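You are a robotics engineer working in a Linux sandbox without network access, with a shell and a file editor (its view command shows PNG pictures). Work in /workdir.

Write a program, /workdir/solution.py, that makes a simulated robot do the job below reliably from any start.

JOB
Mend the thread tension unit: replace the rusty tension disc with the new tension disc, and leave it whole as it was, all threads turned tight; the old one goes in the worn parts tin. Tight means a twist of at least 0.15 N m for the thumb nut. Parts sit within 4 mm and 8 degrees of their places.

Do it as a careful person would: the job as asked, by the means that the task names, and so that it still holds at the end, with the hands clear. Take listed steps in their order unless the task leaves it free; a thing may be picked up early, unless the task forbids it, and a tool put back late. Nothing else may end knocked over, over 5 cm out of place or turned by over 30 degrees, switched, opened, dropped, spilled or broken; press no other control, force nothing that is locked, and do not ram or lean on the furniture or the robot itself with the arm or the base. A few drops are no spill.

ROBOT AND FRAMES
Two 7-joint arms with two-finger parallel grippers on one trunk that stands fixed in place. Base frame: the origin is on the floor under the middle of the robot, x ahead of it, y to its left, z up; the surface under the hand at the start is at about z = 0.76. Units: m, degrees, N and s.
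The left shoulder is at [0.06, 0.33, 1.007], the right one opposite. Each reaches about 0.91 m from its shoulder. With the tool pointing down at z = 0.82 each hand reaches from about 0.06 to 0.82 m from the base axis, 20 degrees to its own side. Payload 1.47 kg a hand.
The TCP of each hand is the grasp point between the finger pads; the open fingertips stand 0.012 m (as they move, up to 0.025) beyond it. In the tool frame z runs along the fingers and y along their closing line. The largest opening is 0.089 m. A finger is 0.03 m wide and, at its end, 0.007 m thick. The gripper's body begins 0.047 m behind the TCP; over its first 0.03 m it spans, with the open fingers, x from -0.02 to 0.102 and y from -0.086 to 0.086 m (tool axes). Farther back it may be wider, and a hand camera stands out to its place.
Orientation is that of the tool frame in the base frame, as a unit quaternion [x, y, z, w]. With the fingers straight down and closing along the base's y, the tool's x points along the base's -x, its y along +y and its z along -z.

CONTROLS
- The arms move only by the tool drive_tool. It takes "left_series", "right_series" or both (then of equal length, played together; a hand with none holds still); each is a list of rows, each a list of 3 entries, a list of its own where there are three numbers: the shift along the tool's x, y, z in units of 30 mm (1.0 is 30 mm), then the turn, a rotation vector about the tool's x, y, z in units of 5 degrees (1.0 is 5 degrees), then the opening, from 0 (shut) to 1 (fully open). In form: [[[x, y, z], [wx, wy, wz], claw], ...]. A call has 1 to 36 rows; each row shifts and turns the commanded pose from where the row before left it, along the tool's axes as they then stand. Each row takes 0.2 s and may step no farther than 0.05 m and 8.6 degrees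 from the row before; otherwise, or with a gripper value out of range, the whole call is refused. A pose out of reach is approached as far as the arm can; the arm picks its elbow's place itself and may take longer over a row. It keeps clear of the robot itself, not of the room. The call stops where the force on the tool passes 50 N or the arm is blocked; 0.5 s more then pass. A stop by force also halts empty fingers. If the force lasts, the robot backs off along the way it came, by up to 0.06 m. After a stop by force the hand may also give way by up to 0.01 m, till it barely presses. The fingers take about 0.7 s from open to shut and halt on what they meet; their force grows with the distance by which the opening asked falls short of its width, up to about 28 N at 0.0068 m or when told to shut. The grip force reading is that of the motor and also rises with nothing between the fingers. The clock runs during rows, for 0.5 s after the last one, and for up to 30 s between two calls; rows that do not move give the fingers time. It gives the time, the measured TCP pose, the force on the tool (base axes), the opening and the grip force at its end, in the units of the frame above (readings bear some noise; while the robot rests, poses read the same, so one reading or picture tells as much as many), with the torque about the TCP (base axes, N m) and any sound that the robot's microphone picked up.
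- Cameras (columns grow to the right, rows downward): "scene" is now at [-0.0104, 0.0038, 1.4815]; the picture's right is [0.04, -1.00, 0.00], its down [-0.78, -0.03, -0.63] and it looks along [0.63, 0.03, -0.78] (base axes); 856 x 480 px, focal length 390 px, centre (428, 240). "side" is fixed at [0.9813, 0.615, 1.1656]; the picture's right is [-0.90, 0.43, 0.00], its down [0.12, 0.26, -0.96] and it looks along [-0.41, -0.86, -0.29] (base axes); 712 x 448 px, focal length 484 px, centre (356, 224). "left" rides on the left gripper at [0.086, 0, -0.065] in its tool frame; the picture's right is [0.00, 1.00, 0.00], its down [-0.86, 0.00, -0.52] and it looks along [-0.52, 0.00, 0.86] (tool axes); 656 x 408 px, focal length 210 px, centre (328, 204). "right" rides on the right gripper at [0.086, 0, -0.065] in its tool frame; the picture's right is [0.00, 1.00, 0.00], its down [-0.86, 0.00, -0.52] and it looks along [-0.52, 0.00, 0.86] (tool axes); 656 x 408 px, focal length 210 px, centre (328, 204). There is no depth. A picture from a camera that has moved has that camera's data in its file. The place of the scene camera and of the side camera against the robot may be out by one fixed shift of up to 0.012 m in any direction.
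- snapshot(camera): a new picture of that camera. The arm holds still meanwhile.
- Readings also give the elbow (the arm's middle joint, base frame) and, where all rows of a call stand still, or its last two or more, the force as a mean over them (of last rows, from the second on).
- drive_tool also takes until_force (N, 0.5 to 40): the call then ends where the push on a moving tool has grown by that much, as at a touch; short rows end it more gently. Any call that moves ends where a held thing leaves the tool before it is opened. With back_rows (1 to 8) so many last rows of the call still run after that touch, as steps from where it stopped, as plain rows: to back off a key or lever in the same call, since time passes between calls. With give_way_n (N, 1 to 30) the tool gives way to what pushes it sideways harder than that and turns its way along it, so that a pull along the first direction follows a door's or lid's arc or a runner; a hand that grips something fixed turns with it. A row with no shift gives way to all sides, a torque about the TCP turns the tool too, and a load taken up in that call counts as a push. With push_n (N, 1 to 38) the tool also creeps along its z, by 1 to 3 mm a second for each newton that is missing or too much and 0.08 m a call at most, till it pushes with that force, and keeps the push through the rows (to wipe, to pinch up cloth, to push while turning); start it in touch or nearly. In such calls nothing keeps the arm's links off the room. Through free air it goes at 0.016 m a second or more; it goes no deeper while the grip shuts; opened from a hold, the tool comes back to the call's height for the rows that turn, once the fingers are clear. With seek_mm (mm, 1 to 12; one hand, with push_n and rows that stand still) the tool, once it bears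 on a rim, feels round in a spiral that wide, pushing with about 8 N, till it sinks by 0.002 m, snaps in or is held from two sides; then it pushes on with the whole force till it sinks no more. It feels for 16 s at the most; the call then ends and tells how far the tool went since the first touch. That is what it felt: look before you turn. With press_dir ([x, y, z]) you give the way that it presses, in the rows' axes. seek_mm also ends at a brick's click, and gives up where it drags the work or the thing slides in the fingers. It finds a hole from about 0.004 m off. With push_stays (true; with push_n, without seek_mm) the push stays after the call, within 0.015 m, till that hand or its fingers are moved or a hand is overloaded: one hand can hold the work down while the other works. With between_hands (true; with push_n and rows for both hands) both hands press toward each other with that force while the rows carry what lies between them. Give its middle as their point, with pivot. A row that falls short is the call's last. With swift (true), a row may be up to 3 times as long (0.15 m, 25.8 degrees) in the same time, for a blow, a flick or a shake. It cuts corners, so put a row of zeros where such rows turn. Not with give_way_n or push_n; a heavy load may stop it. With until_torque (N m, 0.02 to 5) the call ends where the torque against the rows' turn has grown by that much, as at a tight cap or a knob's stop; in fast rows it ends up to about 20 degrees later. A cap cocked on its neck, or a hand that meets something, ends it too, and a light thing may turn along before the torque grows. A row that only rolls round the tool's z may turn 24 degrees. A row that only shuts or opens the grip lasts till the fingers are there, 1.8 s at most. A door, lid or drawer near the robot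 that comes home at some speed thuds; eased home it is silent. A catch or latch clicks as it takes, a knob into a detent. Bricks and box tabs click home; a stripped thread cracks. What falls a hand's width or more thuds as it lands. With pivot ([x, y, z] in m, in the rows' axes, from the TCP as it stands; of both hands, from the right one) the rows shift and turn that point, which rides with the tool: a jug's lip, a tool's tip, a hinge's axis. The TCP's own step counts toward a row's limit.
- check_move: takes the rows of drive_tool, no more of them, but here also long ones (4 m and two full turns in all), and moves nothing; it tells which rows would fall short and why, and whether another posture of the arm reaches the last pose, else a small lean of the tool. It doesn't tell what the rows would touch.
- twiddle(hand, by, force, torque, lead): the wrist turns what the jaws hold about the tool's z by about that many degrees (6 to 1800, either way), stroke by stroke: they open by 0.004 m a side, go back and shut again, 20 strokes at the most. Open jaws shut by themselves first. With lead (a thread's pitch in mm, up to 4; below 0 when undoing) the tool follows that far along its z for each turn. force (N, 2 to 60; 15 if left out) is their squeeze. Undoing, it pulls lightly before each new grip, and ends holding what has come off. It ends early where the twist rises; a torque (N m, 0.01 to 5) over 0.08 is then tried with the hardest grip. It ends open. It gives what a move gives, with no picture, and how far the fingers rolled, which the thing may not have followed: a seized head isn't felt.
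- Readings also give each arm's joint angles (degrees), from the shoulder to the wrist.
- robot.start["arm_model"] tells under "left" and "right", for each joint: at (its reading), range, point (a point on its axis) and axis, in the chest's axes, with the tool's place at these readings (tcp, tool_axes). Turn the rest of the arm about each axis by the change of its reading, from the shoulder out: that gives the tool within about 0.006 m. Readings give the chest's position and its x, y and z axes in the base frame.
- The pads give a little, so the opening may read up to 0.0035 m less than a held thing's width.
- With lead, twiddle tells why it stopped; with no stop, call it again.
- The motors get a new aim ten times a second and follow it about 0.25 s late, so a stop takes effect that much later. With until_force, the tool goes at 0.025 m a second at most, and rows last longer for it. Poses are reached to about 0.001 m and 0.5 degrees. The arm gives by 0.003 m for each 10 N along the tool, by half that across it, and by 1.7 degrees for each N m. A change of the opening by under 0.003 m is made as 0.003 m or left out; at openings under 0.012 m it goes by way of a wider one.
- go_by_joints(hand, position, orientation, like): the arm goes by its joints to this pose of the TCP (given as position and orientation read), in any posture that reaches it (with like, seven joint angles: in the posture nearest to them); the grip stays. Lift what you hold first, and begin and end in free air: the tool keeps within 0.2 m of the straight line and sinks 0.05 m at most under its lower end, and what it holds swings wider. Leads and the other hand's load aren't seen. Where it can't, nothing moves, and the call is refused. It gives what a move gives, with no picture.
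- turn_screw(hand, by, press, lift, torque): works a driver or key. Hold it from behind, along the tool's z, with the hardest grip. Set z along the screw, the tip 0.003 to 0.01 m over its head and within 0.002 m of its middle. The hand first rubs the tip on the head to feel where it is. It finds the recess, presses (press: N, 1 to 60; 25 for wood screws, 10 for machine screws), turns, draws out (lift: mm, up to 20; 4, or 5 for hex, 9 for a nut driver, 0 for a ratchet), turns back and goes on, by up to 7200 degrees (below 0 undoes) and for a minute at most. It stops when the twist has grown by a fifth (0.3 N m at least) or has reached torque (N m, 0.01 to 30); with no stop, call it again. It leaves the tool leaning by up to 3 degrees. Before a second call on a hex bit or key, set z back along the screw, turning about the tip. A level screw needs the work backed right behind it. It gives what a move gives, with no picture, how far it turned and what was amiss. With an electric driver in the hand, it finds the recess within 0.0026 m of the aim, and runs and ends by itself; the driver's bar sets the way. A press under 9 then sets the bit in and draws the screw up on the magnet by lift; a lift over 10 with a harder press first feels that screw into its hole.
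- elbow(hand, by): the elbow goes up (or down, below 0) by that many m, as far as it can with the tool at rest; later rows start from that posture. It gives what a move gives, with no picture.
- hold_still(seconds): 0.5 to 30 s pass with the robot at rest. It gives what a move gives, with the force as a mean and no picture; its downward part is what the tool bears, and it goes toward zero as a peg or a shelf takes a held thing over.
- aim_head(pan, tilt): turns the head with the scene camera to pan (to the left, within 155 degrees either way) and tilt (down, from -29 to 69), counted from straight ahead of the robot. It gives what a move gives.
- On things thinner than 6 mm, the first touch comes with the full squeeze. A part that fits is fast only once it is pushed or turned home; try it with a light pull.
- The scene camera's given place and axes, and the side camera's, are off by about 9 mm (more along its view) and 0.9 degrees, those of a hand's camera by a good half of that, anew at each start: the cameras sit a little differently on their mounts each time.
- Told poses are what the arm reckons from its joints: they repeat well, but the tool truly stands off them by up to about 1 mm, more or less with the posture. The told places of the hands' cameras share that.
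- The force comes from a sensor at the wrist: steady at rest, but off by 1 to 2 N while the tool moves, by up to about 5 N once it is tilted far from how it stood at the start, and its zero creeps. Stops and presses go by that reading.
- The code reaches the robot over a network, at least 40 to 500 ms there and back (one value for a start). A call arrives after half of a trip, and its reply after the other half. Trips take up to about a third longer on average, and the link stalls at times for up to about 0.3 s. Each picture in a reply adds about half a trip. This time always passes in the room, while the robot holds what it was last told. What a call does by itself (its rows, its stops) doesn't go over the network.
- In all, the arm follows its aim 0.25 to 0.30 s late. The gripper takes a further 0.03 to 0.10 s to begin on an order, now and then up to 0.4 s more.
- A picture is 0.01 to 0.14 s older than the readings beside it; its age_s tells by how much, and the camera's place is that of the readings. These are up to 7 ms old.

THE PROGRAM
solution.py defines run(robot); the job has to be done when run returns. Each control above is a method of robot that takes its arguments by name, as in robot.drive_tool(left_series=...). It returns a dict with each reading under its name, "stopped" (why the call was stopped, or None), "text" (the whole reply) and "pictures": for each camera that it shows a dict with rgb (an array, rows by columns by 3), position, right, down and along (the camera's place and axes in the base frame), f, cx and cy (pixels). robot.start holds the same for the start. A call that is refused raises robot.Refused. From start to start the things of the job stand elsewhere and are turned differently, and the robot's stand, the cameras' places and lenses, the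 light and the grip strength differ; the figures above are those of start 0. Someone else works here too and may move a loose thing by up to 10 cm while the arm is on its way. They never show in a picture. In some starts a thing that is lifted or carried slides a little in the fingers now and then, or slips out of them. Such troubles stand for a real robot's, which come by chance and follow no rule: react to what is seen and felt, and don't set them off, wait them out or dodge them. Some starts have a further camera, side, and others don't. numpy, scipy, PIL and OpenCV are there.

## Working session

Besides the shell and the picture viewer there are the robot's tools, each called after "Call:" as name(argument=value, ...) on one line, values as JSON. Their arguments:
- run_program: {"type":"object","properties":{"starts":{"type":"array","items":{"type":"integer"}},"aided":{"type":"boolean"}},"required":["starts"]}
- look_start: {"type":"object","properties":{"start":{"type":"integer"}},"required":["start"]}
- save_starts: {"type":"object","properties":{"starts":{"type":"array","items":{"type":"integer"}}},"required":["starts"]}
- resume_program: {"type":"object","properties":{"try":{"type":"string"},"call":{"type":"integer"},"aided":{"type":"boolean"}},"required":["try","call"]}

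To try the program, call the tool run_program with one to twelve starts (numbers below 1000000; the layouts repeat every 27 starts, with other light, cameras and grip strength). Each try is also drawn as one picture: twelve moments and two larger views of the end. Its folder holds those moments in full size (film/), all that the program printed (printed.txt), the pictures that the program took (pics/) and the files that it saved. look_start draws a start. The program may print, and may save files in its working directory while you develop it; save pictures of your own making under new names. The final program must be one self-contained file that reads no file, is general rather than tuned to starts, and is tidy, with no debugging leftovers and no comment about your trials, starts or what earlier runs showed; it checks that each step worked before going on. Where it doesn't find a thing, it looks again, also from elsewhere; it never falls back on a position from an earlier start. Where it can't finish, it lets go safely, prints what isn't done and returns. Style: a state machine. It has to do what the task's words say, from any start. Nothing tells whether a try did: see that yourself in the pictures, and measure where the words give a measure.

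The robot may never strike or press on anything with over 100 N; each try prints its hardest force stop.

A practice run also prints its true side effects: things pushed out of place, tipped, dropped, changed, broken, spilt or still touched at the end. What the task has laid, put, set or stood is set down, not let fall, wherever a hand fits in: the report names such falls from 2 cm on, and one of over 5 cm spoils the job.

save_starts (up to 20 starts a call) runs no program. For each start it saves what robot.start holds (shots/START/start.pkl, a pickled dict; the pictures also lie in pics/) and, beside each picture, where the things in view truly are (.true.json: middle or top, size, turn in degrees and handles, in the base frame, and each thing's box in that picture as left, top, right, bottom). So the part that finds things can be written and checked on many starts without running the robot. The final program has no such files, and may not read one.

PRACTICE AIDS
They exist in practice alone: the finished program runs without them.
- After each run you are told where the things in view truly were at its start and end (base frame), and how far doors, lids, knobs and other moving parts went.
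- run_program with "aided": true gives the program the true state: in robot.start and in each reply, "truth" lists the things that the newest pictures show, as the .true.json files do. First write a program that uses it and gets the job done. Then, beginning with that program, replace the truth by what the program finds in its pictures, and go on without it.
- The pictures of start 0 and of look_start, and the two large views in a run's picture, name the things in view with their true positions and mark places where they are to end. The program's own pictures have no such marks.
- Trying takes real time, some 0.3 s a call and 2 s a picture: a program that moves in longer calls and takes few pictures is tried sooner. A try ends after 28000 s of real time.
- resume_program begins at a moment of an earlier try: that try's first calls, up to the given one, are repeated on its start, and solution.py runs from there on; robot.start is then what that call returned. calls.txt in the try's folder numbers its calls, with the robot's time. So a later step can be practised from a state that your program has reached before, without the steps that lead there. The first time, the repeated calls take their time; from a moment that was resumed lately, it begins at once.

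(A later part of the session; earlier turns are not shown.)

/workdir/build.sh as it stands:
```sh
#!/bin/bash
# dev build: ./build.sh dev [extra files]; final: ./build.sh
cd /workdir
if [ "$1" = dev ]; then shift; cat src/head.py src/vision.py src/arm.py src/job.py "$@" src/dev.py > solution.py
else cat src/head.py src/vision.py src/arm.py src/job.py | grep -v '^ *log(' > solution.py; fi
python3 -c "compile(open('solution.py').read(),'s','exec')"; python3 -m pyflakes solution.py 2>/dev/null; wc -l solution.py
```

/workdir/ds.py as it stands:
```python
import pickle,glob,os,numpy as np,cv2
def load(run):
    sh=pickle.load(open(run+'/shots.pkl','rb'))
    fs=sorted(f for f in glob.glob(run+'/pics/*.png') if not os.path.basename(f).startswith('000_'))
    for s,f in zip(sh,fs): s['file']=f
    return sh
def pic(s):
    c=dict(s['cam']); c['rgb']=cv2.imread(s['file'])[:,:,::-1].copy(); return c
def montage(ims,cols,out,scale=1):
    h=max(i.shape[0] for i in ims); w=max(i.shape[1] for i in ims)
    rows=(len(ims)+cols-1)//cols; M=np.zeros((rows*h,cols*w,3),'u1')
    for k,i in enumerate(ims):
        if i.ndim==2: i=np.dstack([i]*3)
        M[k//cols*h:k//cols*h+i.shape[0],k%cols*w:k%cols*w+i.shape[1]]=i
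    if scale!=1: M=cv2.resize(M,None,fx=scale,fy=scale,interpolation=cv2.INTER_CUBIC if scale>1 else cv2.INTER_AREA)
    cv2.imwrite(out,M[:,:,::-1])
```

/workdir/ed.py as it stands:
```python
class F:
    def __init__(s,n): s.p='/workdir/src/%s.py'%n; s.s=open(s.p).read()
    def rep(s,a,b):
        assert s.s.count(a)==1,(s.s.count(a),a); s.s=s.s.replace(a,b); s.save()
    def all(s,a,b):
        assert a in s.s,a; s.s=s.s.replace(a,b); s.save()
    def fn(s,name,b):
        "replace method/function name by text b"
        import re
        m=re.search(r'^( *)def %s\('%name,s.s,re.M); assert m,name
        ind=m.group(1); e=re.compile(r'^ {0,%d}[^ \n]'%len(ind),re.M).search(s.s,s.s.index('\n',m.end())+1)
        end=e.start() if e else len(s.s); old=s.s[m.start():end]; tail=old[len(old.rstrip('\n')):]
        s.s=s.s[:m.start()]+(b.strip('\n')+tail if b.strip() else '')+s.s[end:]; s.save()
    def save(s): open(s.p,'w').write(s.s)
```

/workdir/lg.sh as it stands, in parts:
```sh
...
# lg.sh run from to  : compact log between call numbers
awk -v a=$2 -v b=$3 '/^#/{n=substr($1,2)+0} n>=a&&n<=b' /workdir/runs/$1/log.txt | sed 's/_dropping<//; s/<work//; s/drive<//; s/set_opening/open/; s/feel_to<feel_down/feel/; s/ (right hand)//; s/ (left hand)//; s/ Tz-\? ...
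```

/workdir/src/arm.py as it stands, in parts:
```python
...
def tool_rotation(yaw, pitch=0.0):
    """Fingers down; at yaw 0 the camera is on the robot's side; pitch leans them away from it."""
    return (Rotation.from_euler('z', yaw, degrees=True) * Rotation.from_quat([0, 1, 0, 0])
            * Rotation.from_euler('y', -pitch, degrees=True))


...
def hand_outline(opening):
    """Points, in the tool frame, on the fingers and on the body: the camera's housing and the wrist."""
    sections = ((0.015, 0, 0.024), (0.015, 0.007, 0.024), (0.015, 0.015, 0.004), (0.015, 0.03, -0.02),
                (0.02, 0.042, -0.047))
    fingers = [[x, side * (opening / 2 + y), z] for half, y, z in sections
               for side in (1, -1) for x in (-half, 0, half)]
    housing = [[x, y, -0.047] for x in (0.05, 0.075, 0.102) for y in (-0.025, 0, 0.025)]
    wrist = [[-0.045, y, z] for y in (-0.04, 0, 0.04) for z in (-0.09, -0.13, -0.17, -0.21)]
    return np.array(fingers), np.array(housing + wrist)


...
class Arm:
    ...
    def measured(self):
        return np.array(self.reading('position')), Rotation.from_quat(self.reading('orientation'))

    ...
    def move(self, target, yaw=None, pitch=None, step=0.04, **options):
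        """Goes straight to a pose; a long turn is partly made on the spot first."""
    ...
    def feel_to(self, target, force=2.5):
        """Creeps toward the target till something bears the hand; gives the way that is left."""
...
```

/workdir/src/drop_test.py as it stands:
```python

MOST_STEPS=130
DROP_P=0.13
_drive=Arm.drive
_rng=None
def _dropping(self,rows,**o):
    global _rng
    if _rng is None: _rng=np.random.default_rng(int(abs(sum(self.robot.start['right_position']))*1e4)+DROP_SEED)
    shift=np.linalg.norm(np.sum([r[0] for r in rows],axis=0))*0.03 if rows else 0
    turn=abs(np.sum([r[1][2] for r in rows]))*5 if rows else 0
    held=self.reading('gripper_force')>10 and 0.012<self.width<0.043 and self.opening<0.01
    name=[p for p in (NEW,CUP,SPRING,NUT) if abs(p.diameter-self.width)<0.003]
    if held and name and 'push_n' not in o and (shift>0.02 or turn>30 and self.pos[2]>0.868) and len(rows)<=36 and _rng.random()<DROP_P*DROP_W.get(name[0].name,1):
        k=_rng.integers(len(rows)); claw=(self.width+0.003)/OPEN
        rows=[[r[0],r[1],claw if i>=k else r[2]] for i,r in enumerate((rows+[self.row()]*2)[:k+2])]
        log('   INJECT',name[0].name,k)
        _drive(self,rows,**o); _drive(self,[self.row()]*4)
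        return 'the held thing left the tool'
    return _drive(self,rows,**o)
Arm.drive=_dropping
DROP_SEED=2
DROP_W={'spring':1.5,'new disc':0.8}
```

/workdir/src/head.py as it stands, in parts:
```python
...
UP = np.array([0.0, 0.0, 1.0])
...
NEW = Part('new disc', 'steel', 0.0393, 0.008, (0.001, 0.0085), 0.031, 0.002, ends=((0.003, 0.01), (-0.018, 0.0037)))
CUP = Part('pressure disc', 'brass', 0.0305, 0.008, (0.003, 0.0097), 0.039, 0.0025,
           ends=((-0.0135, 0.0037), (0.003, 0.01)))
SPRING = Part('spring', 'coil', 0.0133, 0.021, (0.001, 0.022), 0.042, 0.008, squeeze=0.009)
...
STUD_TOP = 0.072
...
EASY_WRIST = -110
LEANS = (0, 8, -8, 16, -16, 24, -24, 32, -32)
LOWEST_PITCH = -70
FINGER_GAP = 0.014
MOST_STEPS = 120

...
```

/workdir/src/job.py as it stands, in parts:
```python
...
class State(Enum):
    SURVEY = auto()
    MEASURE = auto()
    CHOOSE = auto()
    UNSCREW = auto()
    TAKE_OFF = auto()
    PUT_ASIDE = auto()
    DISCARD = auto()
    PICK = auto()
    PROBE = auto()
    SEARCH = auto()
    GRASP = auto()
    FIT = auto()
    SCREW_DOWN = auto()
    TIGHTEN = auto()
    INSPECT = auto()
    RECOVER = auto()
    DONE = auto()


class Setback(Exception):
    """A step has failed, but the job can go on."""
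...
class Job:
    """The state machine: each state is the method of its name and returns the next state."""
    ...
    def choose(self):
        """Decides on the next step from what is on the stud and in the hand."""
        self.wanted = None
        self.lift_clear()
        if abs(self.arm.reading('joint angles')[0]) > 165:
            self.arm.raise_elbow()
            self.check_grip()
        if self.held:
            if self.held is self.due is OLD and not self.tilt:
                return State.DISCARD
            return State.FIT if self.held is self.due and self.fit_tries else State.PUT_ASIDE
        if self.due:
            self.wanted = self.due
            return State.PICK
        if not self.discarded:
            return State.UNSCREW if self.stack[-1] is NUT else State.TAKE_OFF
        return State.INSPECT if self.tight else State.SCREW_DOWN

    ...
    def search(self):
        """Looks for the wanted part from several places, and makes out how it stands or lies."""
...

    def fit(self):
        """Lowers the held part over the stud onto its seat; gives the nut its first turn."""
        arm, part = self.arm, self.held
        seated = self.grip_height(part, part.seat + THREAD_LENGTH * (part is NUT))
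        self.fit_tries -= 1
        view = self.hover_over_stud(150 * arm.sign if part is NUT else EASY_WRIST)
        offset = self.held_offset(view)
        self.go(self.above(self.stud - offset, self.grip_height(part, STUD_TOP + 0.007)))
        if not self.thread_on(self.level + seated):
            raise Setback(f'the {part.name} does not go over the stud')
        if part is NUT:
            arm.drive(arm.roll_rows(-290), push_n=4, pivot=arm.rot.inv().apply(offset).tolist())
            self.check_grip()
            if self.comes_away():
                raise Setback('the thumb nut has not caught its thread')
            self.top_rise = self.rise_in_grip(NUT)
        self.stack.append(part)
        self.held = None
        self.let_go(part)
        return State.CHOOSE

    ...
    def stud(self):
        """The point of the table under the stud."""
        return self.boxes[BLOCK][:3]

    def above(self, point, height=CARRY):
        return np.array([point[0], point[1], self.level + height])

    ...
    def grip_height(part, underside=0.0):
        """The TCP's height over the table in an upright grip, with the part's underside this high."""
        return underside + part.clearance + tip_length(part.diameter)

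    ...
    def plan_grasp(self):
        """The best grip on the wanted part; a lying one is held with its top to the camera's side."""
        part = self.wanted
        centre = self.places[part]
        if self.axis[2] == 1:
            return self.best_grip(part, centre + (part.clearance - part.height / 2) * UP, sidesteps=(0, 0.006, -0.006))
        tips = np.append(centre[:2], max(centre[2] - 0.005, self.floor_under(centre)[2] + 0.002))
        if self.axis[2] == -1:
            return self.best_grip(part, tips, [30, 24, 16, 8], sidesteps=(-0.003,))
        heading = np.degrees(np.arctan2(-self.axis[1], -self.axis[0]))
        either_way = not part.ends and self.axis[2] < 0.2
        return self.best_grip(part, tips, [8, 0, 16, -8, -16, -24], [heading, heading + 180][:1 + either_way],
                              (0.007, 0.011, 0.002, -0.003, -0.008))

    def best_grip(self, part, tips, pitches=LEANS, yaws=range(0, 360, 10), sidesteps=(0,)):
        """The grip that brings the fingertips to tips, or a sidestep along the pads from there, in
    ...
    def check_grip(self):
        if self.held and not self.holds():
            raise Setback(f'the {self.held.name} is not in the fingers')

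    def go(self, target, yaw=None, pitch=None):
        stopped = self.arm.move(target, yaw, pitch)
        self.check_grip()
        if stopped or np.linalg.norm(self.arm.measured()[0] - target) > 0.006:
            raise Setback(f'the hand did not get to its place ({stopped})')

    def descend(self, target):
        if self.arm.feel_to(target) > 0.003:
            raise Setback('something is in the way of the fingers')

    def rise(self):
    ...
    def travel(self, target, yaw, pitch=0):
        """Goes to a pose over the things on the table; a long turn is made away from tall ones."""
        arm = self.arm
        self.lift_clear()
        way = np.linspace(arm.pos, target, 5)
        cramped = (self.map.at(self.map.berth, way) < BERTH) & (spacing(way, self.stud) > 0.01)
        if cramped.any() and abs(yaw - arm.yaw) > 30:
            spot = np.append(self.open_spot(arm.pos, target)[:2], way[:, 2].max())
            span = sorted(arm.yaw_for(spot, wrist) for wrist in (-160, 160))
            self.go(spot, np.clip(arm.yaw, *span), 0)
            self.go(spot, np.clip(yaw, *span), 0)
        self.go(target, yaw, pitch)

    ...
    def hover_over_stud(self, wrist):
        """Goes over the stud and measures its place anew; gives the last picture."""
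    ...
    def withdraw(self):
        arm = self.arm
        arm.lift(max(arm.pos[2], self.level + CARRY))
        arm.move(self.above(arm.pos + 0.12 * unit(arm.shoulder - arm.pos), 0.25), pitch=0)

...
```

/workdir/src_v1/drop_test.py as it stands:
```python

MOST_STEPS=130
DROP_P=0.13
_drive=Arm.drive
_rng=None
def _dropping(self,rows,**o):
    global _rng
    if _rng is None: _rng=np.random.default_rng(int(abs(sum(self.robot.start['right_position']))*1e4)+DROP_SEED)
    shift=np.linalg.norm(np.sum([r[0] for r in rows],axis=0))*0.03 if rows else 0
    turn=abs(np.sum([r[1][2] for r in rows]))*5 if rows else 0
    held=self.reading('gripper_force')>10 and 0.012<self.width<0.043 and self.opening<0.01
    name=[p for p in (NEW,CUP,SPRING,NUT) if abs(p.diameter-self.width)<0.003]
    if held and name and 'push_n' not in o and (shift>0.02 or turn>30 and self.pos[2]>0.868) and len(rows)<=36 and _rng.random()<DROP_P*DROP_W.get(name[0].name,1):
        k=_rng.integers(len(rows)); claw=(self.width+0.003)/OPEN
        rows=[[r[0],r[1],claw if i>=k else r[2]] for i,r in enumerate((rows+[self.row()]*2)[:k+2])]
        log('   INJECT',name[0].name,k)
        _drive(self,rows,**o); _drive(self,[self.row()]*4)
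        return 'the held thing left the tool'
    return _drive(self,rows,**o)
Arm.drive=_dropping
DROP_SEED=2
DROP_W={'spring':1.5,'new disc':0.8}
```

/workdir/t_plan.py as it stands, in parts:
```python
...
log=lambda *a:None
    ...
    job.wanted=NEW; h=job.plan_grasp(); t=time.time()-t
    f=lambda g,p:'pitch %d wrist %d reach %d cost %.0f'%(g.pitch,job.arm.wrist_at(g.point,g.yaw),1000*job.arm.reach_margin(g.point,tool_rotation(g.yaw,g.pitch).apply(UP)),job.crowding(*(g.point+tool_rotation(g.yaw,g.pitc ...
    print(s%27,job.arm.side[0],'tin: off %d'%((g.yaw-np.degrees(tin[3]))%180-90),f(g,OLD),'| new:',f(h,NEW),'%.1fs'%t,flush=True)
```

```bash
cd /workdir && python3 - <<'E'
from ed import *
f=F('arm')
f.rep("wrist = [[-0.045, y, z]","wrist = [[-0.055, y, z]")
f=F('job')
f.fn('go','''
    def go(self, target, yaw=None, pitch=None):
        arm = self.arm
        goal = tool_rotation(arm.yaw if yaw is None else yaw, arm.pitch if pitch is None else pitch)
        stopped = arm.move(target, yaw, pitch)
        self.check_grip()
        pos, rot = arm.measured()
        if stopped or np.linalg.norm(pos - target) > 0.006 or (goal.inv() * rot).magnitude() > np.radians(4):
            raise Setback(f'the hand did not get to its place ({stopped or "out of reach"})')
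''')
f.rep('''        """Goes to a pose over the things on the table; a long turn is made away from tall ones."""''',
'''        """Goes to a pose over the things on the table; a long turn is made upright, away from tall ones."""''')
f.rep("if cramped.any() and abs(yaw - arm.yaw) > 30:","if (cramped.any() or abs(arm.pitch) > 2) and abs(yaw - arm.yaw) > 30:")
f.rep("    GRASP = auto()\n","    GRASP = auto()\n    SWIVEL = auto()\n")
f.rep('''                return State.DISCARD
''','''                return State.DISCARD
            if self.held is NEW and self.tilt == 180 and abs(self.grip_pitch) < 2:
                return State.SWIVEL
''')
f.rep('''    def fit(self):''','''    def swivel(self):
        """Turns the new disc, held upside down, in the fingers by pressing one side of it on the stud."""
        arm, lever = self.arm, 0.015
        self.hover_over_stud(EASY_WRIST)
        touch, outward = self.above(self.stud, self.grip_height(NEW, STUD_TOP - 0.002)), arm.rot.apply([-1, 0, 0])
        self.go(touch + lever * outward + 0.006 * UP)
        self.tilt -= SWIVEL_ANGLE
        for angle in np.radians(np.linspace(0, SWIVEL_ANGLE, 4)):
            arm.feel_to(touch + lever * (np.cos(angle) * outward - np.sin(angle) * UP), 15)
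            self.check_grip()
        return State.CHOOSE

    def fit(self):''')
f.rep('''        if self.axis[2] == 1:
            return self.best_grip''','''        if self.axis[2] == 1 or self.axis[2] == -1 and part is NEW:
            return self.best_grip''')
f.rep("[30, 24, 16, 8], sidesteps=(-0.003,))","[30, 24, 16, 8])")
F('head').rep("LOWEST_PITCH = -70\n","LOWEST_PITCH = -70\nSWIVEL_ANGLE = 60\n")
E
cat > src/flip_test.py <<'E'

MOST_STEPS=200
FLIP={NEW:'new',CUP:'cup'}; WANT={NEW:2,CUP:2}
_flips={NEW:0,CUP:0}
_search=Job.search
def _s(self):
    r=_search(self); part=self.wanted
    if part in FLIP and self.discarded and _flips[part]<WANT[part] and r in (State.CHOOSE,State.GRASP) and self.axis[2]==1:
        _flips[part]+=1; log('   LIE'); self.axis=-UP
        self.grip=self.best_grip(part,self.above(self.places[part],0.002),[30,24]); return State.GRASP
    return r
Job.search=_s
_pick=Job.pick
Job.pick=lambda s: State.SEARCH if s.wanted in FLIP and s.discarded and _flips[s.wanted]<WANT[s.wanted] else (s.withdraw(),State.DONE)[1] if s.wanted is SPRING and s.discarded else _pick(s)
E
./build.sh dev src/flip_test.py; sed -i 's/for e in hand_outline(p.diameter+FINGER_GAP)),p))/for e in hand_outline(p.diameter+FINGER_GAP)),job.posts(p)))/' t_plan.py; timeout 550 python3 t_plan.py
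```

```text
1568 solution.py
0 r tin: off -9 pitch 0 wrist -127 reach 125 cost 38 | new: pitch 0 wrist -94 reach 56 cost 21 0.2s
1 r tin: off -9 pitch 0 wrist -127 reach 130 cost 34 | new: pitch 0 wrist -123 reach 213 cost 8 0.3s
11 r tin: off -10 pitch 0 wrist -135 reach 60 cost 34 | new: pitch 0 wrist -122 reach 44 cost 8 0.3s
14 r tin: off -20 pitch 0 wrist 12 reach 135 cost 37 | new: pitch 8 wrist 134 reach 25 cost 15 0.3s
2 r tin: off 10 pitch 0 wrist -108 reach 113 cost 34 | new: pitch 0 wrist -139 reach 167 cost 8 0.3s
3 r tin: off 20 pitch 24 wrist -114 reach 8 cost 45 | new: pitch 0 wrist -136 reach 64 cost 10 0.3s
4 l tin: off 20 pitch 0 wrist -131 reach 206 cost 36 | new: pitch 0 wrist -136 reach 132 cost 8 0.3s
5 r tin: off -9 pitch 0 wrist -115 reach 108 cost 34 | new: pitch 0 wrist -129 reach 191 cost 7 0.3s
6 r tin: off 20 pitch 0 wrist 152 reach 102 cost 40 | new: pitch 0 wrist 133 reach 28 cost 12 0.3s
7 r tin: off 10 pitch 0 wrist -107 reach 115 cost 34 | new: pitch 0 wrist -124 reach 191 cost 7 0.3s
8 l tin: off 20 pitch 0 wrist -142 reach 202 cost 44 | new: pitch 0 wrist -93 reach 53 cost 29 0.3s
9 l tin: off -19 pitch 0 wrist -12 reach 142 cost 36 | new: pitch 0 wrist -87 reach 150 cost 11 0.3s
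13 r tin: off 9 pitch 0 wrist -96 reach 65 cost 34 | new: pitch 0 wrist -126 reach 191 cost 9 0.3s
15 l tin: off 20 pitch 0 wrist -143 reach 214 cost 71 | new: pitch 0 wrist -139 reach 53 cost 7 0.3s
16 r tin: off -9 pitch 0 wrist -101 reach 74 cost 34 | new: pitch 0 wrist -132 reach 164 cost 9 0.3s
17 r tin: off -10 pitch 0 wrist -74 reach 63 cost 36 | new: pitch 0 wrist -125 reach 117 cost 8 0.3s
18 l tin: off 10 pitch 0 wrist -124 reach 181 cost 34 | new: pitch 0 wrist -134 reach 21 cost 9 0.3s
19 r tin: off 20 pitch 0 wrist -46 reach 144 cost 36 | new: pitch 0 wrist -126 reach 63 cost 20 0.3s
20 l tin: off 9 pitch 0 wrist -133 reach 218 cost 34 | new: pitch 0 wrist -130 reach 51 cost 8 0.3s
21 r tin: off 19 pitch 0 wrist 135 reach 141 cost 37 | new: pitch 0 wrist -132 reach 220 cost 8 0.3s
22 r tin: off -9 pitch 0 wrist -133 reach 83 cost 40 | new: pitch 8 wrist -118 reach 38 cost 16 0.3s
23 r tin: off -19 pitch 8 wrist -130 reach 41 cost 36 | new: pitch 0 wrist -136 reach 83 cost 8 0.3s
24 l tin: off 20 pitch 8 wrist -135 reach 174 cost 37 | new: pitch 0 wrist -135 reach 128 cost 7 0.3s
25 r tin: off 0 pitch 0 wrist -122 reach 57 cost 56 | new: pitch 0 wrist -137 reach 219 cost 8 0.3s
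26 r tin: off 10 pitch 0 wrist 140 reach 62 cost 37 | new: pitch 0 wrist -124 reach 158 cost 7 0.3s
10 r tin: off 9 pitch 0 wrist -99 reach 135 cost 36 | new: pitch 0 wrist -119 reach 60 cost 10 0.3s
```

Call:
run_program(starts=[40,47,3,51], aided=true)

```text
start 40: the program ran to its end; ended at 570 s after 346 calls; force stops 0; side effects: none; picture: runs/028_start40/film.png
truly, at the start (base frame, m): tension block middle [0.578, -0.062, 0.796], turned -116.0 degrees; new tension disc middle [0.587, -0.29, 0.764], turned -94.0 degrees; brass pressure disc middle [0.578, -0.062, 0.803], turned -116.0 degrees; tension spring middle [0.578, -0.062, 0.812], turned -116.0 degrees; thumb nut middle [0.578, -0.062, 0.83], turned -116.0 degrees; rusty tension disc middle [0.578, -0.062, 0.795], turned -116.0 degrees; worn parts tin top [0.577, 0.083, 0.764], turned -116.0 degrees; worn parts tin middle [0.577, 0.083, 0.771], turned -116.0 degrees
truly, at the end (base frame, m): tension block middle [0.578, -0.062, 0.796], turned -116.0 degrees; new tension disc middle [0.578, -0.061, 0.795], turned -34.0 degrees; brass pressure disc middle [0.578, -0.062, 0.803], turned 105.0 degrees; tension spring middle [0.578, -0.191, 0.77], turned -113.0 degrees; thumb nut middle [0.678, -0.143, 0.767], turned -119.0 degrees; rusty tension disc middle [0.579, 0.083, 0.768], turned -113.0 degrees; worn parts tin top [0.577, 0.083, 0.764], turned -116.0 degrees; worn parts tin middle [0.577, 0.083, 0.771], turned -116.0 degrees; felt offcut middle [0.712, 0.056, 0.765], turned 50.0 degrees; felt offcut middle [0.688, 0.09, 0.765], turned -20.0 degrees; scrap tray middle [0.7, 0.09, 0.775], turned -90.0 degrees; felt offcut middle [0.715, 0.124, 0.765],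 turned -90.0 degrees; reverse button middle [0.9, 0.017, 0.978], slid to -0.0 (shut 0.0, open 0.003)
truly, parts that move: stitch length dial turns from -60 (shut) to 60 (open) degrees: -20 at the start, -20 to -20 on the way, -20 at the end; stitch pattern dial turns from -60 (shut) to 60 (open) degrees: -60 at the start, -60 to -60 on the way, -60 at the end; bobbin winder shaft turns from 0 (shut) to 360 (open) degrees: 0 at the start, 0 to 0 on the way, 0 at the end; bobbin winder lever slides from 0 (shut) to 20 (open) mm: -0 at the start, -0 to -0 on the way, -0 at the end; handwheel turns from 0 (shut) to 360 (open) degrees: -0 at the start, -0 to -0 on the way, -0 at the end; power switch slides from 0 (shut) to 22 (open) mm: 0 at the start, 0 to 0 on the way, 0 at the end; reverse button slides from 0 (shut) to 3 (open) mm: -0 at the start, -0 to -0 on the way, -0 at the end; start stop button slides from 0 (shut) to 3 (open) mm: -0 at the start, -0 to -0 on the way, -0 at the end
PUT_ASIDE: the pressure disc is not in the fingers
GRASP: the pressure disc is not in the fingers
PUT_ASIDE: the pressure disc is not in the fingers
FIT: the pressure disc is not in the fingers
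The tension unit is mended.

start 47: the program ran to its end; ended at 622 s after 349 calls; force stops 0; side effects: none; picture: runs/028_start47/film.png
truly, at the start (base frame, m): tension block middle [0.559, -0.028, 0.796], turned -78.0 degrees; new tension disc middle [0.536, -0.146, 0.764], turned 112.0 degrees; brass pressure disc middle [0.559, -0.028, 0.803], turned -78.0 degrees; tension spring middle [0.559, -0.028, 0.812], turned -78.0 degrees; thumb nut middle [0.559, -0.028, 0.83], turned -78.0 degrees; rusty tension disc middle [0.559, -0.028, 0.795], turned -78.0 degrees; worn parts tin top [0.529, 0.178, 0.764], turned -77.0 degrees; worn parts tin middle [0.529, 0.178, 0.771], turned -77.0 degrees; felt offcut middle [0.638, 0.19, 0.765], turned -20.0 degrees; scrap tray middle [0.65, 0.19, 0.775], turned -90.0 degrees
truly, at the end (base frame, m): tension block middle [0.558, -0.03, 0.796], turned -78.0 degrees; new tension disc middle [0.558, -0.029, 0.795], turned 74.0 degrees; brass pressure disc middle [0.558, -0.029, 0.803], turned -10.0 degrees; tension spring middle [0.519, 0.066, 0.77], turned -82.0 degrees; thumb nut middle [0.632, -0.133, 0.767], turned -34.0 degrees; rusty tension disc middle [0.531, 0.178, 0.768], turned -50.0 degrees; worn parts tin top [0.529, 0.178, 0.764], turned -77.0 degrees; worn parts tin middle [0.529, 0.178, 0.771], turned -77.0 degrees; stitch length dial middle [0.844, -0.149, 0.978], turned to -20.0 degrees (shut -60.0, open 60.0); speed slider middle [0.845, 0.0, 0.983], slid to 0.0 (shut 0.0, open 0.04); felt offcut middle [0.662, 0.156, 0.765], turned 50.0 degrees; stitch pattern dial middle [0.844, -0.149, 0.895], turned to -60.0 degrees (shut -60.0, open 60.0); power switch middle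 [0.805, -0.139, 0.796], slid to 0.0 (shut 0.0, open 0.022); felt offcut middle [0.638, 0.19, 0.765], turned -20.0 degrees; scrap tray middle [0.65, 0.19, 0.775], turned -90.0 degrees; reverse button middle [0.85, 0.117, 0.978], slid to -0.0 (shut 0.0, open 0.003)
truly, parts that move: stitch length dial turns from -60 (shut) to 60 (open) degrees: -20 at the start, -20 to -20 on the way, -20 at the end; handwheel turns from 0 (shut) to 360 (open) degrees: -0 at the start, -0 to -0 on the way, -0 at the end; stitch pattern dial turns from -60 (shut) to 60 (open) degrees: -60 at the start, -60 to -60 on the way, -60 at the end; power switch slides from 0 (shut) to 22 (open) mm: 0 at the start, 0 to 0 on the way, 0 at the end; speed slider slides from 0 (shut) to 40 (open) mm: 0 at the start, 0 to 0 on the way, 0 at the end; accessory drawer slides from 0 (shut) to 65 (open) mm: 0 at the start, 0 to 0 on the way, 0 at the end; bobbin cover slides from 0 (shut) to 34 (open) mm: 0 at the start, 0 to 0 on the way, 0 at the end; start stop button slides from 0 (shut) to 3 (open) mm: -0 at the start, -0 to -0 on the way, -0 at the end
PUT_ASIDE: the pressure disc is not in the fingers
FIT: the pressure disc is not in the fingers
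The tension unit is mended.

start 3: the program ran to its end; ended at 875 s after 416 calls; force stops 0; side effects: none; picture: runs/028_start3/film.png
truly, at the start (base frame, m): tension block middle [0.627, 0.043, 0.796], turned -92.0 degrees; new tension disc middle [0.715, -0.219, 0.764], turned 14.0 degrees; brass pressure disc middle [0.627, 0.043, 0.803], turned -92.0 degrees; tension spring middle [0.627, 0.043, 0.812], turned -92.0 degrees; thumb nut middle [0.627, 0.043, 0.83], turned -92.0 degrees; rusty tension disc middle [0.627, 0.043, 0.795], turned -92.0 degrees; worn parts tin top [0.792, -0.068, 0.764], turned 39.0 degrees; felt offcut middle [0.738, 0.09, 0.765], turned -20.0 degrees; scrap tray middle [0.75, 0.09, 0.775], turned -90.0 degrees; felt offcut middle [0.765, 0.124, 0.765], turned -90.0 degrees; worn parts tin middle [0.792, -0.068, 0.771], turned 39.0 degrees; felt offcut middle [0.762, 0.056, 0.765], turned 50.0 degrees
truly, at the end (base frame, m): tension block middle [0.626, 0.043, 0.796], turned -92.0 degrees; new tension disc middle [0.626, 0.043, 0.795], turned -176.0 degrees; brass pressure disc middle [0.626, 0.042, 0.803], turned 22.0 degrees; tension spring middle [0.681, -0.131, 0.77], turned -100.0 degrees; thumb nut middle [0.627, -0.077, 0.767], turned -47.0 degrees; rusty tension disc middle [0.798, -0.071, 0.768], turned 84.0 degrees; worn parts tin top [0.792, -0.068, 0.764], turned 39.0 degrees; felt offcut middle [0.738, 0.09, 0.765], turned -20.0 degrees; scrap tray middle [0.75, 0.09, 0.775], turned -90.0 degrees; felt offcut middle [0.762, 0.056, 0.765], turned 50.0 degrees; worn parts tin middle [0.792, -0.068, 0.771], turned 39.0 degrees; felt offcut middle [0.765, 0.124, 0.765], turned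 -90.0 degrees; reverse button middle [0.95, 0.017, 0.978], slid to -0.0 (shut 0.0, open 0.003); speed slider middle [0.945, -0.1, 0.983], slid to 0.0 (shut 0.0, open 0.04); start stop button middle [0.95, 0.017, 0.942], slid to -0.0 (shut 0.0, open 0.003); bobbin cover middle [0.923, 0.01, 0.829], slid to 0.0 (shut 0.0, open 0.034)
truly, parts that move: stitch length dial turns from -60 (shut) to 60 (open) degrees: -20 at the start, -20 to -20 on the way, -20 at the end; stitch pattern dial turns from -60 (shut) to 60 (open) degrees: -60 at the start, -60 to -60 on the way, -60 at the end; reverse button slides from 0 (shut) to 3 (open) mm: -0 at the start, -0 to -0 on the way, -0 at the end; start stop button slides from 0 (shut) to 3 (open) mm: -0 at the start, -0 to -0 on the way, -0 at the end; bobbin cover slides from 0 (shut) to 34 (open) mm: 0 at the start, 0 to 0 on the way, 0 at the end; speed slider slides from 0 (shut) to 40 (open) mm: 0 at the start, 0 to 0 on the way, 0 at the end; presser foot lever turns from 0 (shut) to 55 (open) degrees: -0 at the start, -0 to -0 on the way, -0 at the end; accessory drawer slides from 0 (shut) to 65 (open) mm: 0 at the start, 0 to 0 on the way, 0 at the end
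GRASP: the new disc is not in the fingers
PUT_ASIDE: the pressure disc is not in the fingers
The tension unit is mended.

start 51: the program ran to its end; ended at 534 s after 316 calls; force stops 0; side effects: none; picture: runs/028_start51/film.png
truly, at the start (base frame, m): tension block middle [0.639, -0.015, 0.796], turned -124.0 degrees; new tension disc middle [0.519, -0.05, 0.764], turned -65.0 degrees; brass pressure disc middle [0.639, -0.015, 0.803], turned -124.0 degrees; tension spring middle [0.639, -0.015, 0.812], turned -124.0 degrees; thumb nut middle [0.639, -0.015, 0.83], turned -124.0 degrees; rusty tension disc middle [0.639, -0.015, 0.795], turned -124.0 degrees; worn parts tin top [0.476, 0.103, 0.764], turned -99.0 degrees; worn parts tin middle [0.476, 0.103, 0.771], turned -99.0 degrees; stitch length dial middle [0.794, -0.199, 0.978], turned to -20.0 degrees (shut -60.0, open 60.0); speed slider middle [0.795, -0.05, 0.983], slid to 0.0 (shut 0.0, open 0.04); stitch pattern dial middle [0.794, -0.199, 0.895], turned to -60.0 degrees (shut -60.0, open 60.0); felt offcut middle [0.588, 0.14, 0.765], turned -20.0 degrees; scrap tray middle [0.6, 0.14, 0.775], turned -90.0 degrees; power switch middle [0.755, -0.189, 0.796], slid to 0.0 (shut 0.0, open 0.022); bobbin winder lever middle [0.837, -0.158, 1.043], slid to -0.0 (shut 0.0, open 0.02); felt offcut middle [0.612, 0.106, 0.765], turned 50.0 degrees
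truly, at the end (base frame, m): tension block middle [0.639, -0.015, 0.796], turned -124.0 degrees; new tension disc middle [0.64, -0.015, 0.795], turned 126.0 degrees; brass pressure disc middle [0.639, -0.015, 0.803], turned 113.0 degrees; tension spring middle [0.522, -0.133, 0.77], turned -124.0 degrees; thumb nut middle [0.597, -0.131, 0.767], turned -89.0 degrees; rusty tension disc middle [0.478, 0.102, 0.768], turned -124.0 degrees; worn parts tin top [0.476, 0.103, 0.764], turned -99.0 degrees; speed slider middle [0.795, -0.05, 0.983], slid to 0.0 (shut 0.0, open 0.04); stitch length dial middle [0.794, -0.199, 0.978], turned to -20.0 degrees (shut -60.0, open 60.0); reverse button middle [0.8, 0.067, 0.978], slid to -0.0 (shut 0.0, open 0.003); start stop button middle [0.8, 0.067, 0.942], slid to -0.0 (shut 0.0, open 0.003); worn parts tin middle [0.476, 0.103, 0.771], turned -99.0 degrees; stitch pattern dial middle [0.794, -0.199, 0.895], turned to -60.0 degrees (shut -60.0, open 60.0); felt offcut middle [0.612, 0.106, 0.765], turned 50.0 degrees; presser foot lever middle [0.82, 0.012, 0.909], turned to -0.0 degrees (shut 0.0, open 55.0); bobbin winder lever middle [0.837, -0.158, 1.043], slid to -0.0 (shut 0.0, open 0.02)
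truly, parts that move: stitch length dial turns from -60 (shut) to 60 (open) degrees: -20 at the start, -20 to -20 on the way, -20 at the end; speed slider slides from 0 (shut) to 40 (open) mm: 0 at the start, 0 to 0 on the way, 0 at the end; stitch pattern dial turns from -60 (shut) to 60 (open) degrees: -60 at the start, -60 to -60 on the way, -60 at the end; power switch slides from 0 (shut) to 22 (open) mm: 0 at the start, 0 to 0 on the way, 0 at the end; bobbin winder lever slides from 0 (shut) to 20 (open) mm: -0 at the start, -0 to -0 on the way, -0 at the end; bobbin winder shaft turns from 0 (shut) to 360 (open) degrees: 0 at the start, 0 to 0 on the way, 0 at the end; handwheel turns from 0 (shut) to 360 (open) degrees: -0 at the start, -0 to -0 on the way, -0 at the end; reverse button slides from 0 (shut) to 3 (open) mm: -0 at the start, -0 to -0 on the way, -0 at the end
PUT_ASIDE: the thumb nut is not in the fingers
PUT_ASIDE: the new disc is not in the fingers
PUT_ASIDE: the pressure disc is not in the fingers
The tension unit is mended.
```

```bash
cd /workdir; for s in 40 47 3 51; do python3 ev.py runs/028_start$s | cut -c1-100 | sed 's/blk d.*//' | paste -sd' ' | sed 's/  */ /g' | cut -c1-1500; grep -E 'feel_to<swivel' runs/028_start$s/log.txt | sed 's/drive<feel_to<swivel<work//; s/ln.*F\[/F[/' | cut -c1-140|head -8; grep 'left the tool' runs/028_start$s/log.txt | sed 's/(right hand)//; s/STOP.*tool//' | cut -c1-200; done
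```

```text
== 028_start40 The tension unit is mended. 80 recover 87 cup r0.92 e1 c0.87 [0, -1, 0] tilt 0 true 0 z764 93 ends 2.7759375002196087 111 new r0.85 e1 c0.88 [0, 0, 0] tilt 0 true 0 z764 117 ends 2.3617020437176377 117 LIE 139 new r0.63 e3 c0.58 [0, -1, 0] tilt 0 true 180 z764 145 ends -2.597357173509975 172 new r0.84 e0 c0.85 [1, 0, 0] tilt 0 true 0 z764 178 ends 2.376854664775921 178 LIE 200 new r0.66 e3 c0.62 [0, -3, 0] tilt 0 true 180 z764 206 ends -2.0367752723145105 233 new r0.86 e1 c0.85 [1, 0, 0] tilt 0 true 0 z764 239 ends 2.2602532525688797 258 cup r0.87 e1 c0.80 [0, 0, 0] tilt 0 true 0 z764 264 ends 2.79454740126699 264 LIE 270 recover 280 cup r0.88 e0 c0.84 [-1, 1, 0] tilt 0 true 0 z764 286 ends 2.6190329277721265 286 LIE 294 recover 301 cup r0.78 e1 c0.77 [-1, 0, 0] tilt 0 true 0 z764 307 ends 2.6896592521693483 313 recover 327 cup r0.87 e1 c0.74 [1, -1, 0] tilt 0 true 0 z764 333 ends 2.652472494179744
#153 261s  r [590.6, -70.5, 857.5] F[-0.7, -0.2, 2.8] Tz0.01 w39.7/28  new[590, -70, 836] y109 t179
#154 262s  r [591.2, -70.6, 853.8] F[0.9, -1.5, 4.3] Tz0.00 w39.7/28  new[591, -70, 833] y107 t164
#155 263s  r [590.4, -70.9, 849.3] F[2.0, -1.8, 5.2] Tz0.00 w39.3/28  new[590, -70, 828] y98 t143
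#156 264s  r [588.3, -69.6, 845.6] F[4.3, -2.0, 3.2] Tz-0.01 w38.9/28  new[588, -69, 824] y87 t123
#214 366s  r [591.1, -69.3, 857.8] F[-0.7, 0.0, 2.2] Tz0.00 w39.7/26  new[589, -68, 836] y112 t179
#215 367s  r [592.0, -69.6, 853.7] F[0.4, -1.8, 5.0] Tz0.02 w39.3/27  new[590, -68, 832] y108 t160
#216 368s  r [591.2, -69.5, 850.1] F[3.4, -1.7, 5.9] Tz0.00 w39.3/27  new[589, -68, 829] y100 t142
#217 369s  r [589.0, -68.4, 846.4] F[5.0, -2.7, 3.9] Tz-0.01 w38.9/26  new[587, -67, 825] y87 t119
#79 138s drive<move<go<travel<hover r [650.4, -215.5, 872.8] ln-0.3,-0.0 yw-40 j-127 F[0.2, 0.1, 0.0] Tz-0.01 w0.0/22  cup[628, -184, 776] y-146 t90
#269 461s drive<lift<rise<lift_clear<grasp r [640.4, -211.6, 860.2] ln24.7,-14.4 yw-30 j-87 F[-0.2, -0.1, 0.0] Tz-0.01 w0.0/22  cup[645, -216, 764] y-40 t0
#293 495s drive<move<go<travel<hover r [644.4, -218.3, 872.1] ln-0.1,-0.1 yw-100 j-52 F[-0.1, 0.6, 0.4] Tz0.00 w0.0/23  cup[639, -202, 764] y-94 t0
#312 522s drive<move<go<travel<hover_over_stud r [584.7, -79.3, 874.7] ln0.2,-0.4 yw-20 j-109 F[-0.2, 0.3, 0.4] Tz0.00 w0.0/20 heard: thud  cup[612, -139, 764] y-107 t0
== 028_start47 The tension unit is mended. 86 recover 94 cup r0.89 e1 c0.82 [0, -2, 0] tilt 0 true 0 z764 100 ends 2.680269637303411 118 new r0.88 e0 c0.84 [-2, -1, 0] tilt 0 true 0 z764 124 ends 1.180095463821011 124 LIE 146 new r0.57 e1 c0.62 [-1, 0, 0] tilt 0 true 180 z764 152 ends -2.416442404730737 179 new r0.85 e0 c0.82 [-1, 0, 0] tilt 0 true 0 z764 185 ends 1.8836564361680055 185 LIE 205 new r0.61 e0 c0.63 [0, -1, 0] tilt 0 true 180 z764 211 ends -2.7626304506729884 238 new r0.84 e0 c0.81 [0, -1, 0] tilt 0 true 0 z764 244 ends 2.125521456590584 266 cup r0.91 e0 c0.81 [-1, -2, 0] tilt 0 true 0 z764 272 ends 2.7288502699245556 272 LIE 293 cup r0.75 e2 c0.75 [-1, 0, 0] tilt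 0 true 0 z764 299 ends 2.732285337594222 299 LIE 320 cup r0.73 e3 c0.75 [1, -2, 0] tilt 0 true 0 z764 326 ends 2.086027845259593 338 recover
#160 282s  r [572.2, -36.8, 858.2] F[1.3, 0.0, 2.3] Tz-0.01 w39.6/28  new[573, -37, 836] y96 t179
#161 283s  r [571.9, -36.1, 852.2] F[2.2, 0.0, 2.5] Tz-0.01 w38.8/27  new[572, -36, 830] y98 t154
#162 284s  r [571.0, -35.5, 849.0] F[3.8, -0.1, 3.5] Tz-0.02 w38.8/26  new[572, -35, 826] y95 t140
#163 285s  r [567.8, -34.1, 844.3] F[4.7, -0.1, 1.7] Tz-0.02 w38.8/27  new[568, -34, 821] y82 t114
#219 388s  r [572.1, -29.1, 858.0] F[-0.1, 0.1, 2.7] Tz0.02 w38.8/28  new[571, -29, 836] y68 t180
#220 389s  r [572.8, -28.7, 856.1] F[1.9, -0.9, 6.9] Tz0.04 w38.8/28  new[572, -28, 834] y67 t170
#221 390s  r [572.0, -28.9, 851.2] F[5.2, 0.3, 5.6] Tz0.00 w38.8/28  new[572, -28, 831] y67 t150
#222 391s  r [566.8, -28.3, 844.9] F[4.6, 0.2, 2.1] Tz0.00 w38.4/28  new[568, -28, 827] y74 t118
#85 151s drive<move<go<set_down<put_aside r [610.1, -206.1, 817.5] ln-0.1,-0.1 yw-30 j-134 F[0.4, 0.0, -0.2] Tz0.00 w0.0/21  cup[609, -205, 764] y-74 t0
== 028_start3 The tension unit is mended. 107 new r0.79 e2 c0.77 [0, 0, -1] tilt 0 true 0 z764 113 ends 2.1427409914472593 113 LIE 135 new r0.53 e2 c0.53 [-1, -1, -1] tilt 0 true 180 z764 141 ends -1.8580205826530682 141 new r0.45 e156 c0.33 [2, 160, 15] tilt 90 true 180 z764 147 new r0.41 e102 179 new r0.82 e1 c0.82 [-1, 0, -1] tilt 0 true 0 z764 185 ends 1.939467568633901 185 LIE 205 new r0.46 e132 c0.33 [-9, 137, -4] tilt 90 true 100 z783 211 ends 0.4282305403707745 211 new r0.43 e78 c0.36 [48, 88, -4] tilt 90 true 100 z783 217 ends -0.09901208804163798 217 new r0.41 e17 223 new r0.66 e22 c0.49 [0, -18, -4] tilt 72 true 100 z783 229 ends -0.3180633617903843 229 new r0.49 e22 c0.44 [2, -21, -4] tilt 72 true 100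 z783 235 new r0.42 e266 240 recover 250 new r0.83 e1 c0.54 [-1, -2, -1] tilt 0 true 180 z764 256 ends -1.581896855528905 256 new r0.49 e245 c0.33 [21, 249, 15] tilt 90 true 180 z764 262 new r0.46 e14 c0.42 [10, 5, 15] tilt 72 true 180 z764 297 new r0.83 e1 c0.81 [0, 0, -1] tilt 0 true 0 z764 303 ends 2.034675497012611 323 cup r0.76 e1 c0.76 [2, -1, -1] tilt 0 true 0 z764 329 ends 1.7915446307808252 329 LIE 349 cup r0.77 e1 c0.74 [1, 0, -1] tilt 0 true 0 z764 355 ends 2.6727057826742877 355 LIE 363 recover 370 cup r0.87 e1 c0.86 [1, -1, -1] tilt 0 true 180 z764 376 ends -0.9873394886600428 398 cup r0.79 e0 c0.77 [0, 1, -1] tilt 0 true 0 z764 404 ends 2.661173515393189
#158 332s  r [637.4, 32.2, 857.4] F[0.5, -1.0, 2.3] Tz0.02 w39.5/28  new[638, 32, 836] y41 t177
#159 333s  r [636.9, 31.6, 851.8] F[1.3, -2.6, 2.0] Tz0.02 w39.5/28  new[638, 31, 830] y39 t154
#160 335s  r [635.4, 33.7, 847.0] F[3.0, -2.6, 1.7] Tz0.00 w39.1/27  new[636, 34, 825] y36 t130
#161 336s  r [632.7, 35.5, 843.1] F[3.2, -3.2, 1.0] Tz0.01 w38.8/26  new[633, 35, 821] y39 t108
#276 600s  r [639.3, 34.6, 857.1] F[-0.1, -1.0, 3.1] Tz0.02 w38.8/28  new[642, 33, 836] y-108 t179
#277 602s  r [639.8, 34.8, 854.9] F[0.6, -1.4, 5.2] Tz0.02 w38.8/28  new[642, 34, 834] y-108 t172
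#278 603s  r [638.2, 34.9, 848.5] F[3.5, -1.1, 4.1] Tz0.00 w38.8/29  new[641, 34, 829] y-108 t152
#279 604s  r [637.8, 35.3, 847.1] F[5.1, -3.5, 6.3] Tz0.01 w38.8/28  new[640, 34, 828] y-108 t148
#362 776s drive<move<go<travel<hover r [616.9, -139.7, 872.0] ln-0.0,0.1 yw-143 j1 F[-0.1, -0.4, -0.6] Tz0.01 w0.0/22  cup[625, -131, 764] y172 t180
== 028_start51 The tension unit is mended. 56 recover 63 nut r0.88 e1 c0.82 [-1, 0, 0] tilt 0 true 0 z767 69 ends 1.8692535924475226 122 new r0.84 e1 c0.82 [0, 0, 0] tilt 0 true 0 z764 128 ends 1.7569723448336596 128 LIE 139 recover 147 new r0.84 e0 c0.86 [0, 0, 0] tilt 0 true 0 z764 153 ends 2.08460593446316 153 LIE 175 new r0.65 e1 c0.76 [0, 0, 0] tilt 0 true 180 z764 181 ends -2.4163313552312786 210 new r0.85 e1 c0.84 [-1, 0, 0] tilt 0 true 0 z764 216 ends 1.8838131057481804 235 cup r0.95 e0 c0.87 [0, 1, 0] tilt 0 true 0 z764 241 ends 2.406598909508017 241 LIE 253 recover 262 cup r0.73 e1 c0.70 [1, -1, 0] tilt 0 true 0 z764 268 ends 2.04185381551524 268 LIE 290 cup r0.75 e1 c0.76 [0, -1, 0] tilt 0 true 0 z764 296 ends 2.1145685819034474
#189 329s  r [655.1, -17.4, 858.3] F[-0.6, -0.5, 3.3] Tz0.02 w39.7/28  new[656, -18, 836] y-14 t179
#190 330s  r [655.5, -17.6, 854.4] F[0.9, 0.0, 4.5] Tz0.00 w39.7/28  new[656, -18, 832] y-15 t164
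#191 331s  r [653.2, -18.1, 848.9] F[2.6, -1.0, 3.2] Tz0.00 w39.7/28  new[654, -19, 826] y-20 t138
#192 332s  r [649.5, -18.2, 844.4] F[3.5, -0.3, 1.8] Tz-0.01 w39.1/28  new[650, -19, 821] y-40 t111
#55 107s drive<move<go<travel<hover r [599.6, -131.6, 872.7] ln-0.1,-0.1 yw-10 j-139 F[0.0, 0.3, -0.2] Tz0.00 w0.0/23  nut[600, -133, 769] y-84 t4
#138 238s drive<move<go<put_aside<work r [537.8, -214.7, 873.2] ln0.2,53.8 yw-90 j-133 F[-0.8, 1.5, 0.5] Tz-0.12 w7.1/3 heard: thud  new[522, -248, 767] y47 t7
```

```bash
cd /workdir && python3 - <<'E'
import re,glob,os,collections
cnt=collections.Counter(); n=collections.Counter()
for d in sorted(glob.glob('runs/0[12]*')):
    if not os.path.exists(d+'/log.txt'): continue
    L=open(d+'/log.txt').read().split('\n'); b=d[5:8]; n[b]+=1; out=[]; w=0; inj=-9; prev=''
    for i,l in enumerate(L):
        if 'INJECT' in l or 'TOSS' in l: inj=i
        m=re.search(r'ln(\S+),(\S+) .* w([\d.]+)/(\d+)',l)
        if not m: continue
        if 'left the tool' in l and i-inj>4:
            lean=max(abs(float(x)) for x in (*m.group(1,2),*pl))
            k='disc' if w>36 else 'cup' if w>28 else 'nut' if w>20 else 'spr'
            if lean<3: out.append('%s:%s(w%.1f)'%(l.split()[0],k,w)); cnt[k]+=1
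        w=float(m.group(3)); pl=m.group(1,2)
    if out: print(d[5:],*out)
print(cnt,dict(n))
E
```

```text
013_start5 #90:cup(w31.2)
013_start7 #58:nut(w24.9)
017_start13 #265:disc(w39.7)
018_start21 #91:disc(w38.9)
018_start23 #51:nut(w24.8)
019_start0 #189:cup(w31.2)
019_start2 #126:disc(w40.0) #275:spr(w12.0)
022_start27 #64:spr(w14.0)
022_start30 #694:disc(w38.1)
022_start41 #66:spr(w14.0)
023_start34 #76:spr(w13.7) #149:disc(w40.2)
023_start39 #72:spr(w14.0)
023_start45 #127:disc(w39.6)
024_start40 #90:disc(w38.9)
024_start46 #83:cup(w31.2) #203:disc(w40.2)
024_start49 #350:disc(w39.9)
024_start51 #331:disc(w40.0)
027_start47 #76:disc(w40.0)
028_start3 #362:cup(w31.9)
028_start40 #79:cup(w30.9) #293:cup(w31.5) #312:cup(w31.9)
028_start47 #85:cup(w30.8)
028_start51 #55:nut(w25.1)
Counter({'disc': 11, 'cup': 8, 'spr': 5, 'nut': 3}) {'010': 1, '011': 1, '012': 1, '013': 12, '016': 2, '017': 12, '018': 6, '019': 8, '020': 1, '021': 6, '022': 12, '023': 10, '024': 6, '026': 2, '027': 2, '028': 4}
```

```bash
cd /workdir && sed -i 's/^DROP_SEED=.*/DROP_SEED=3/' src/drop_test.py && ./build.sh dev src/drop_test.py
```

```text
1576 solution.py
```

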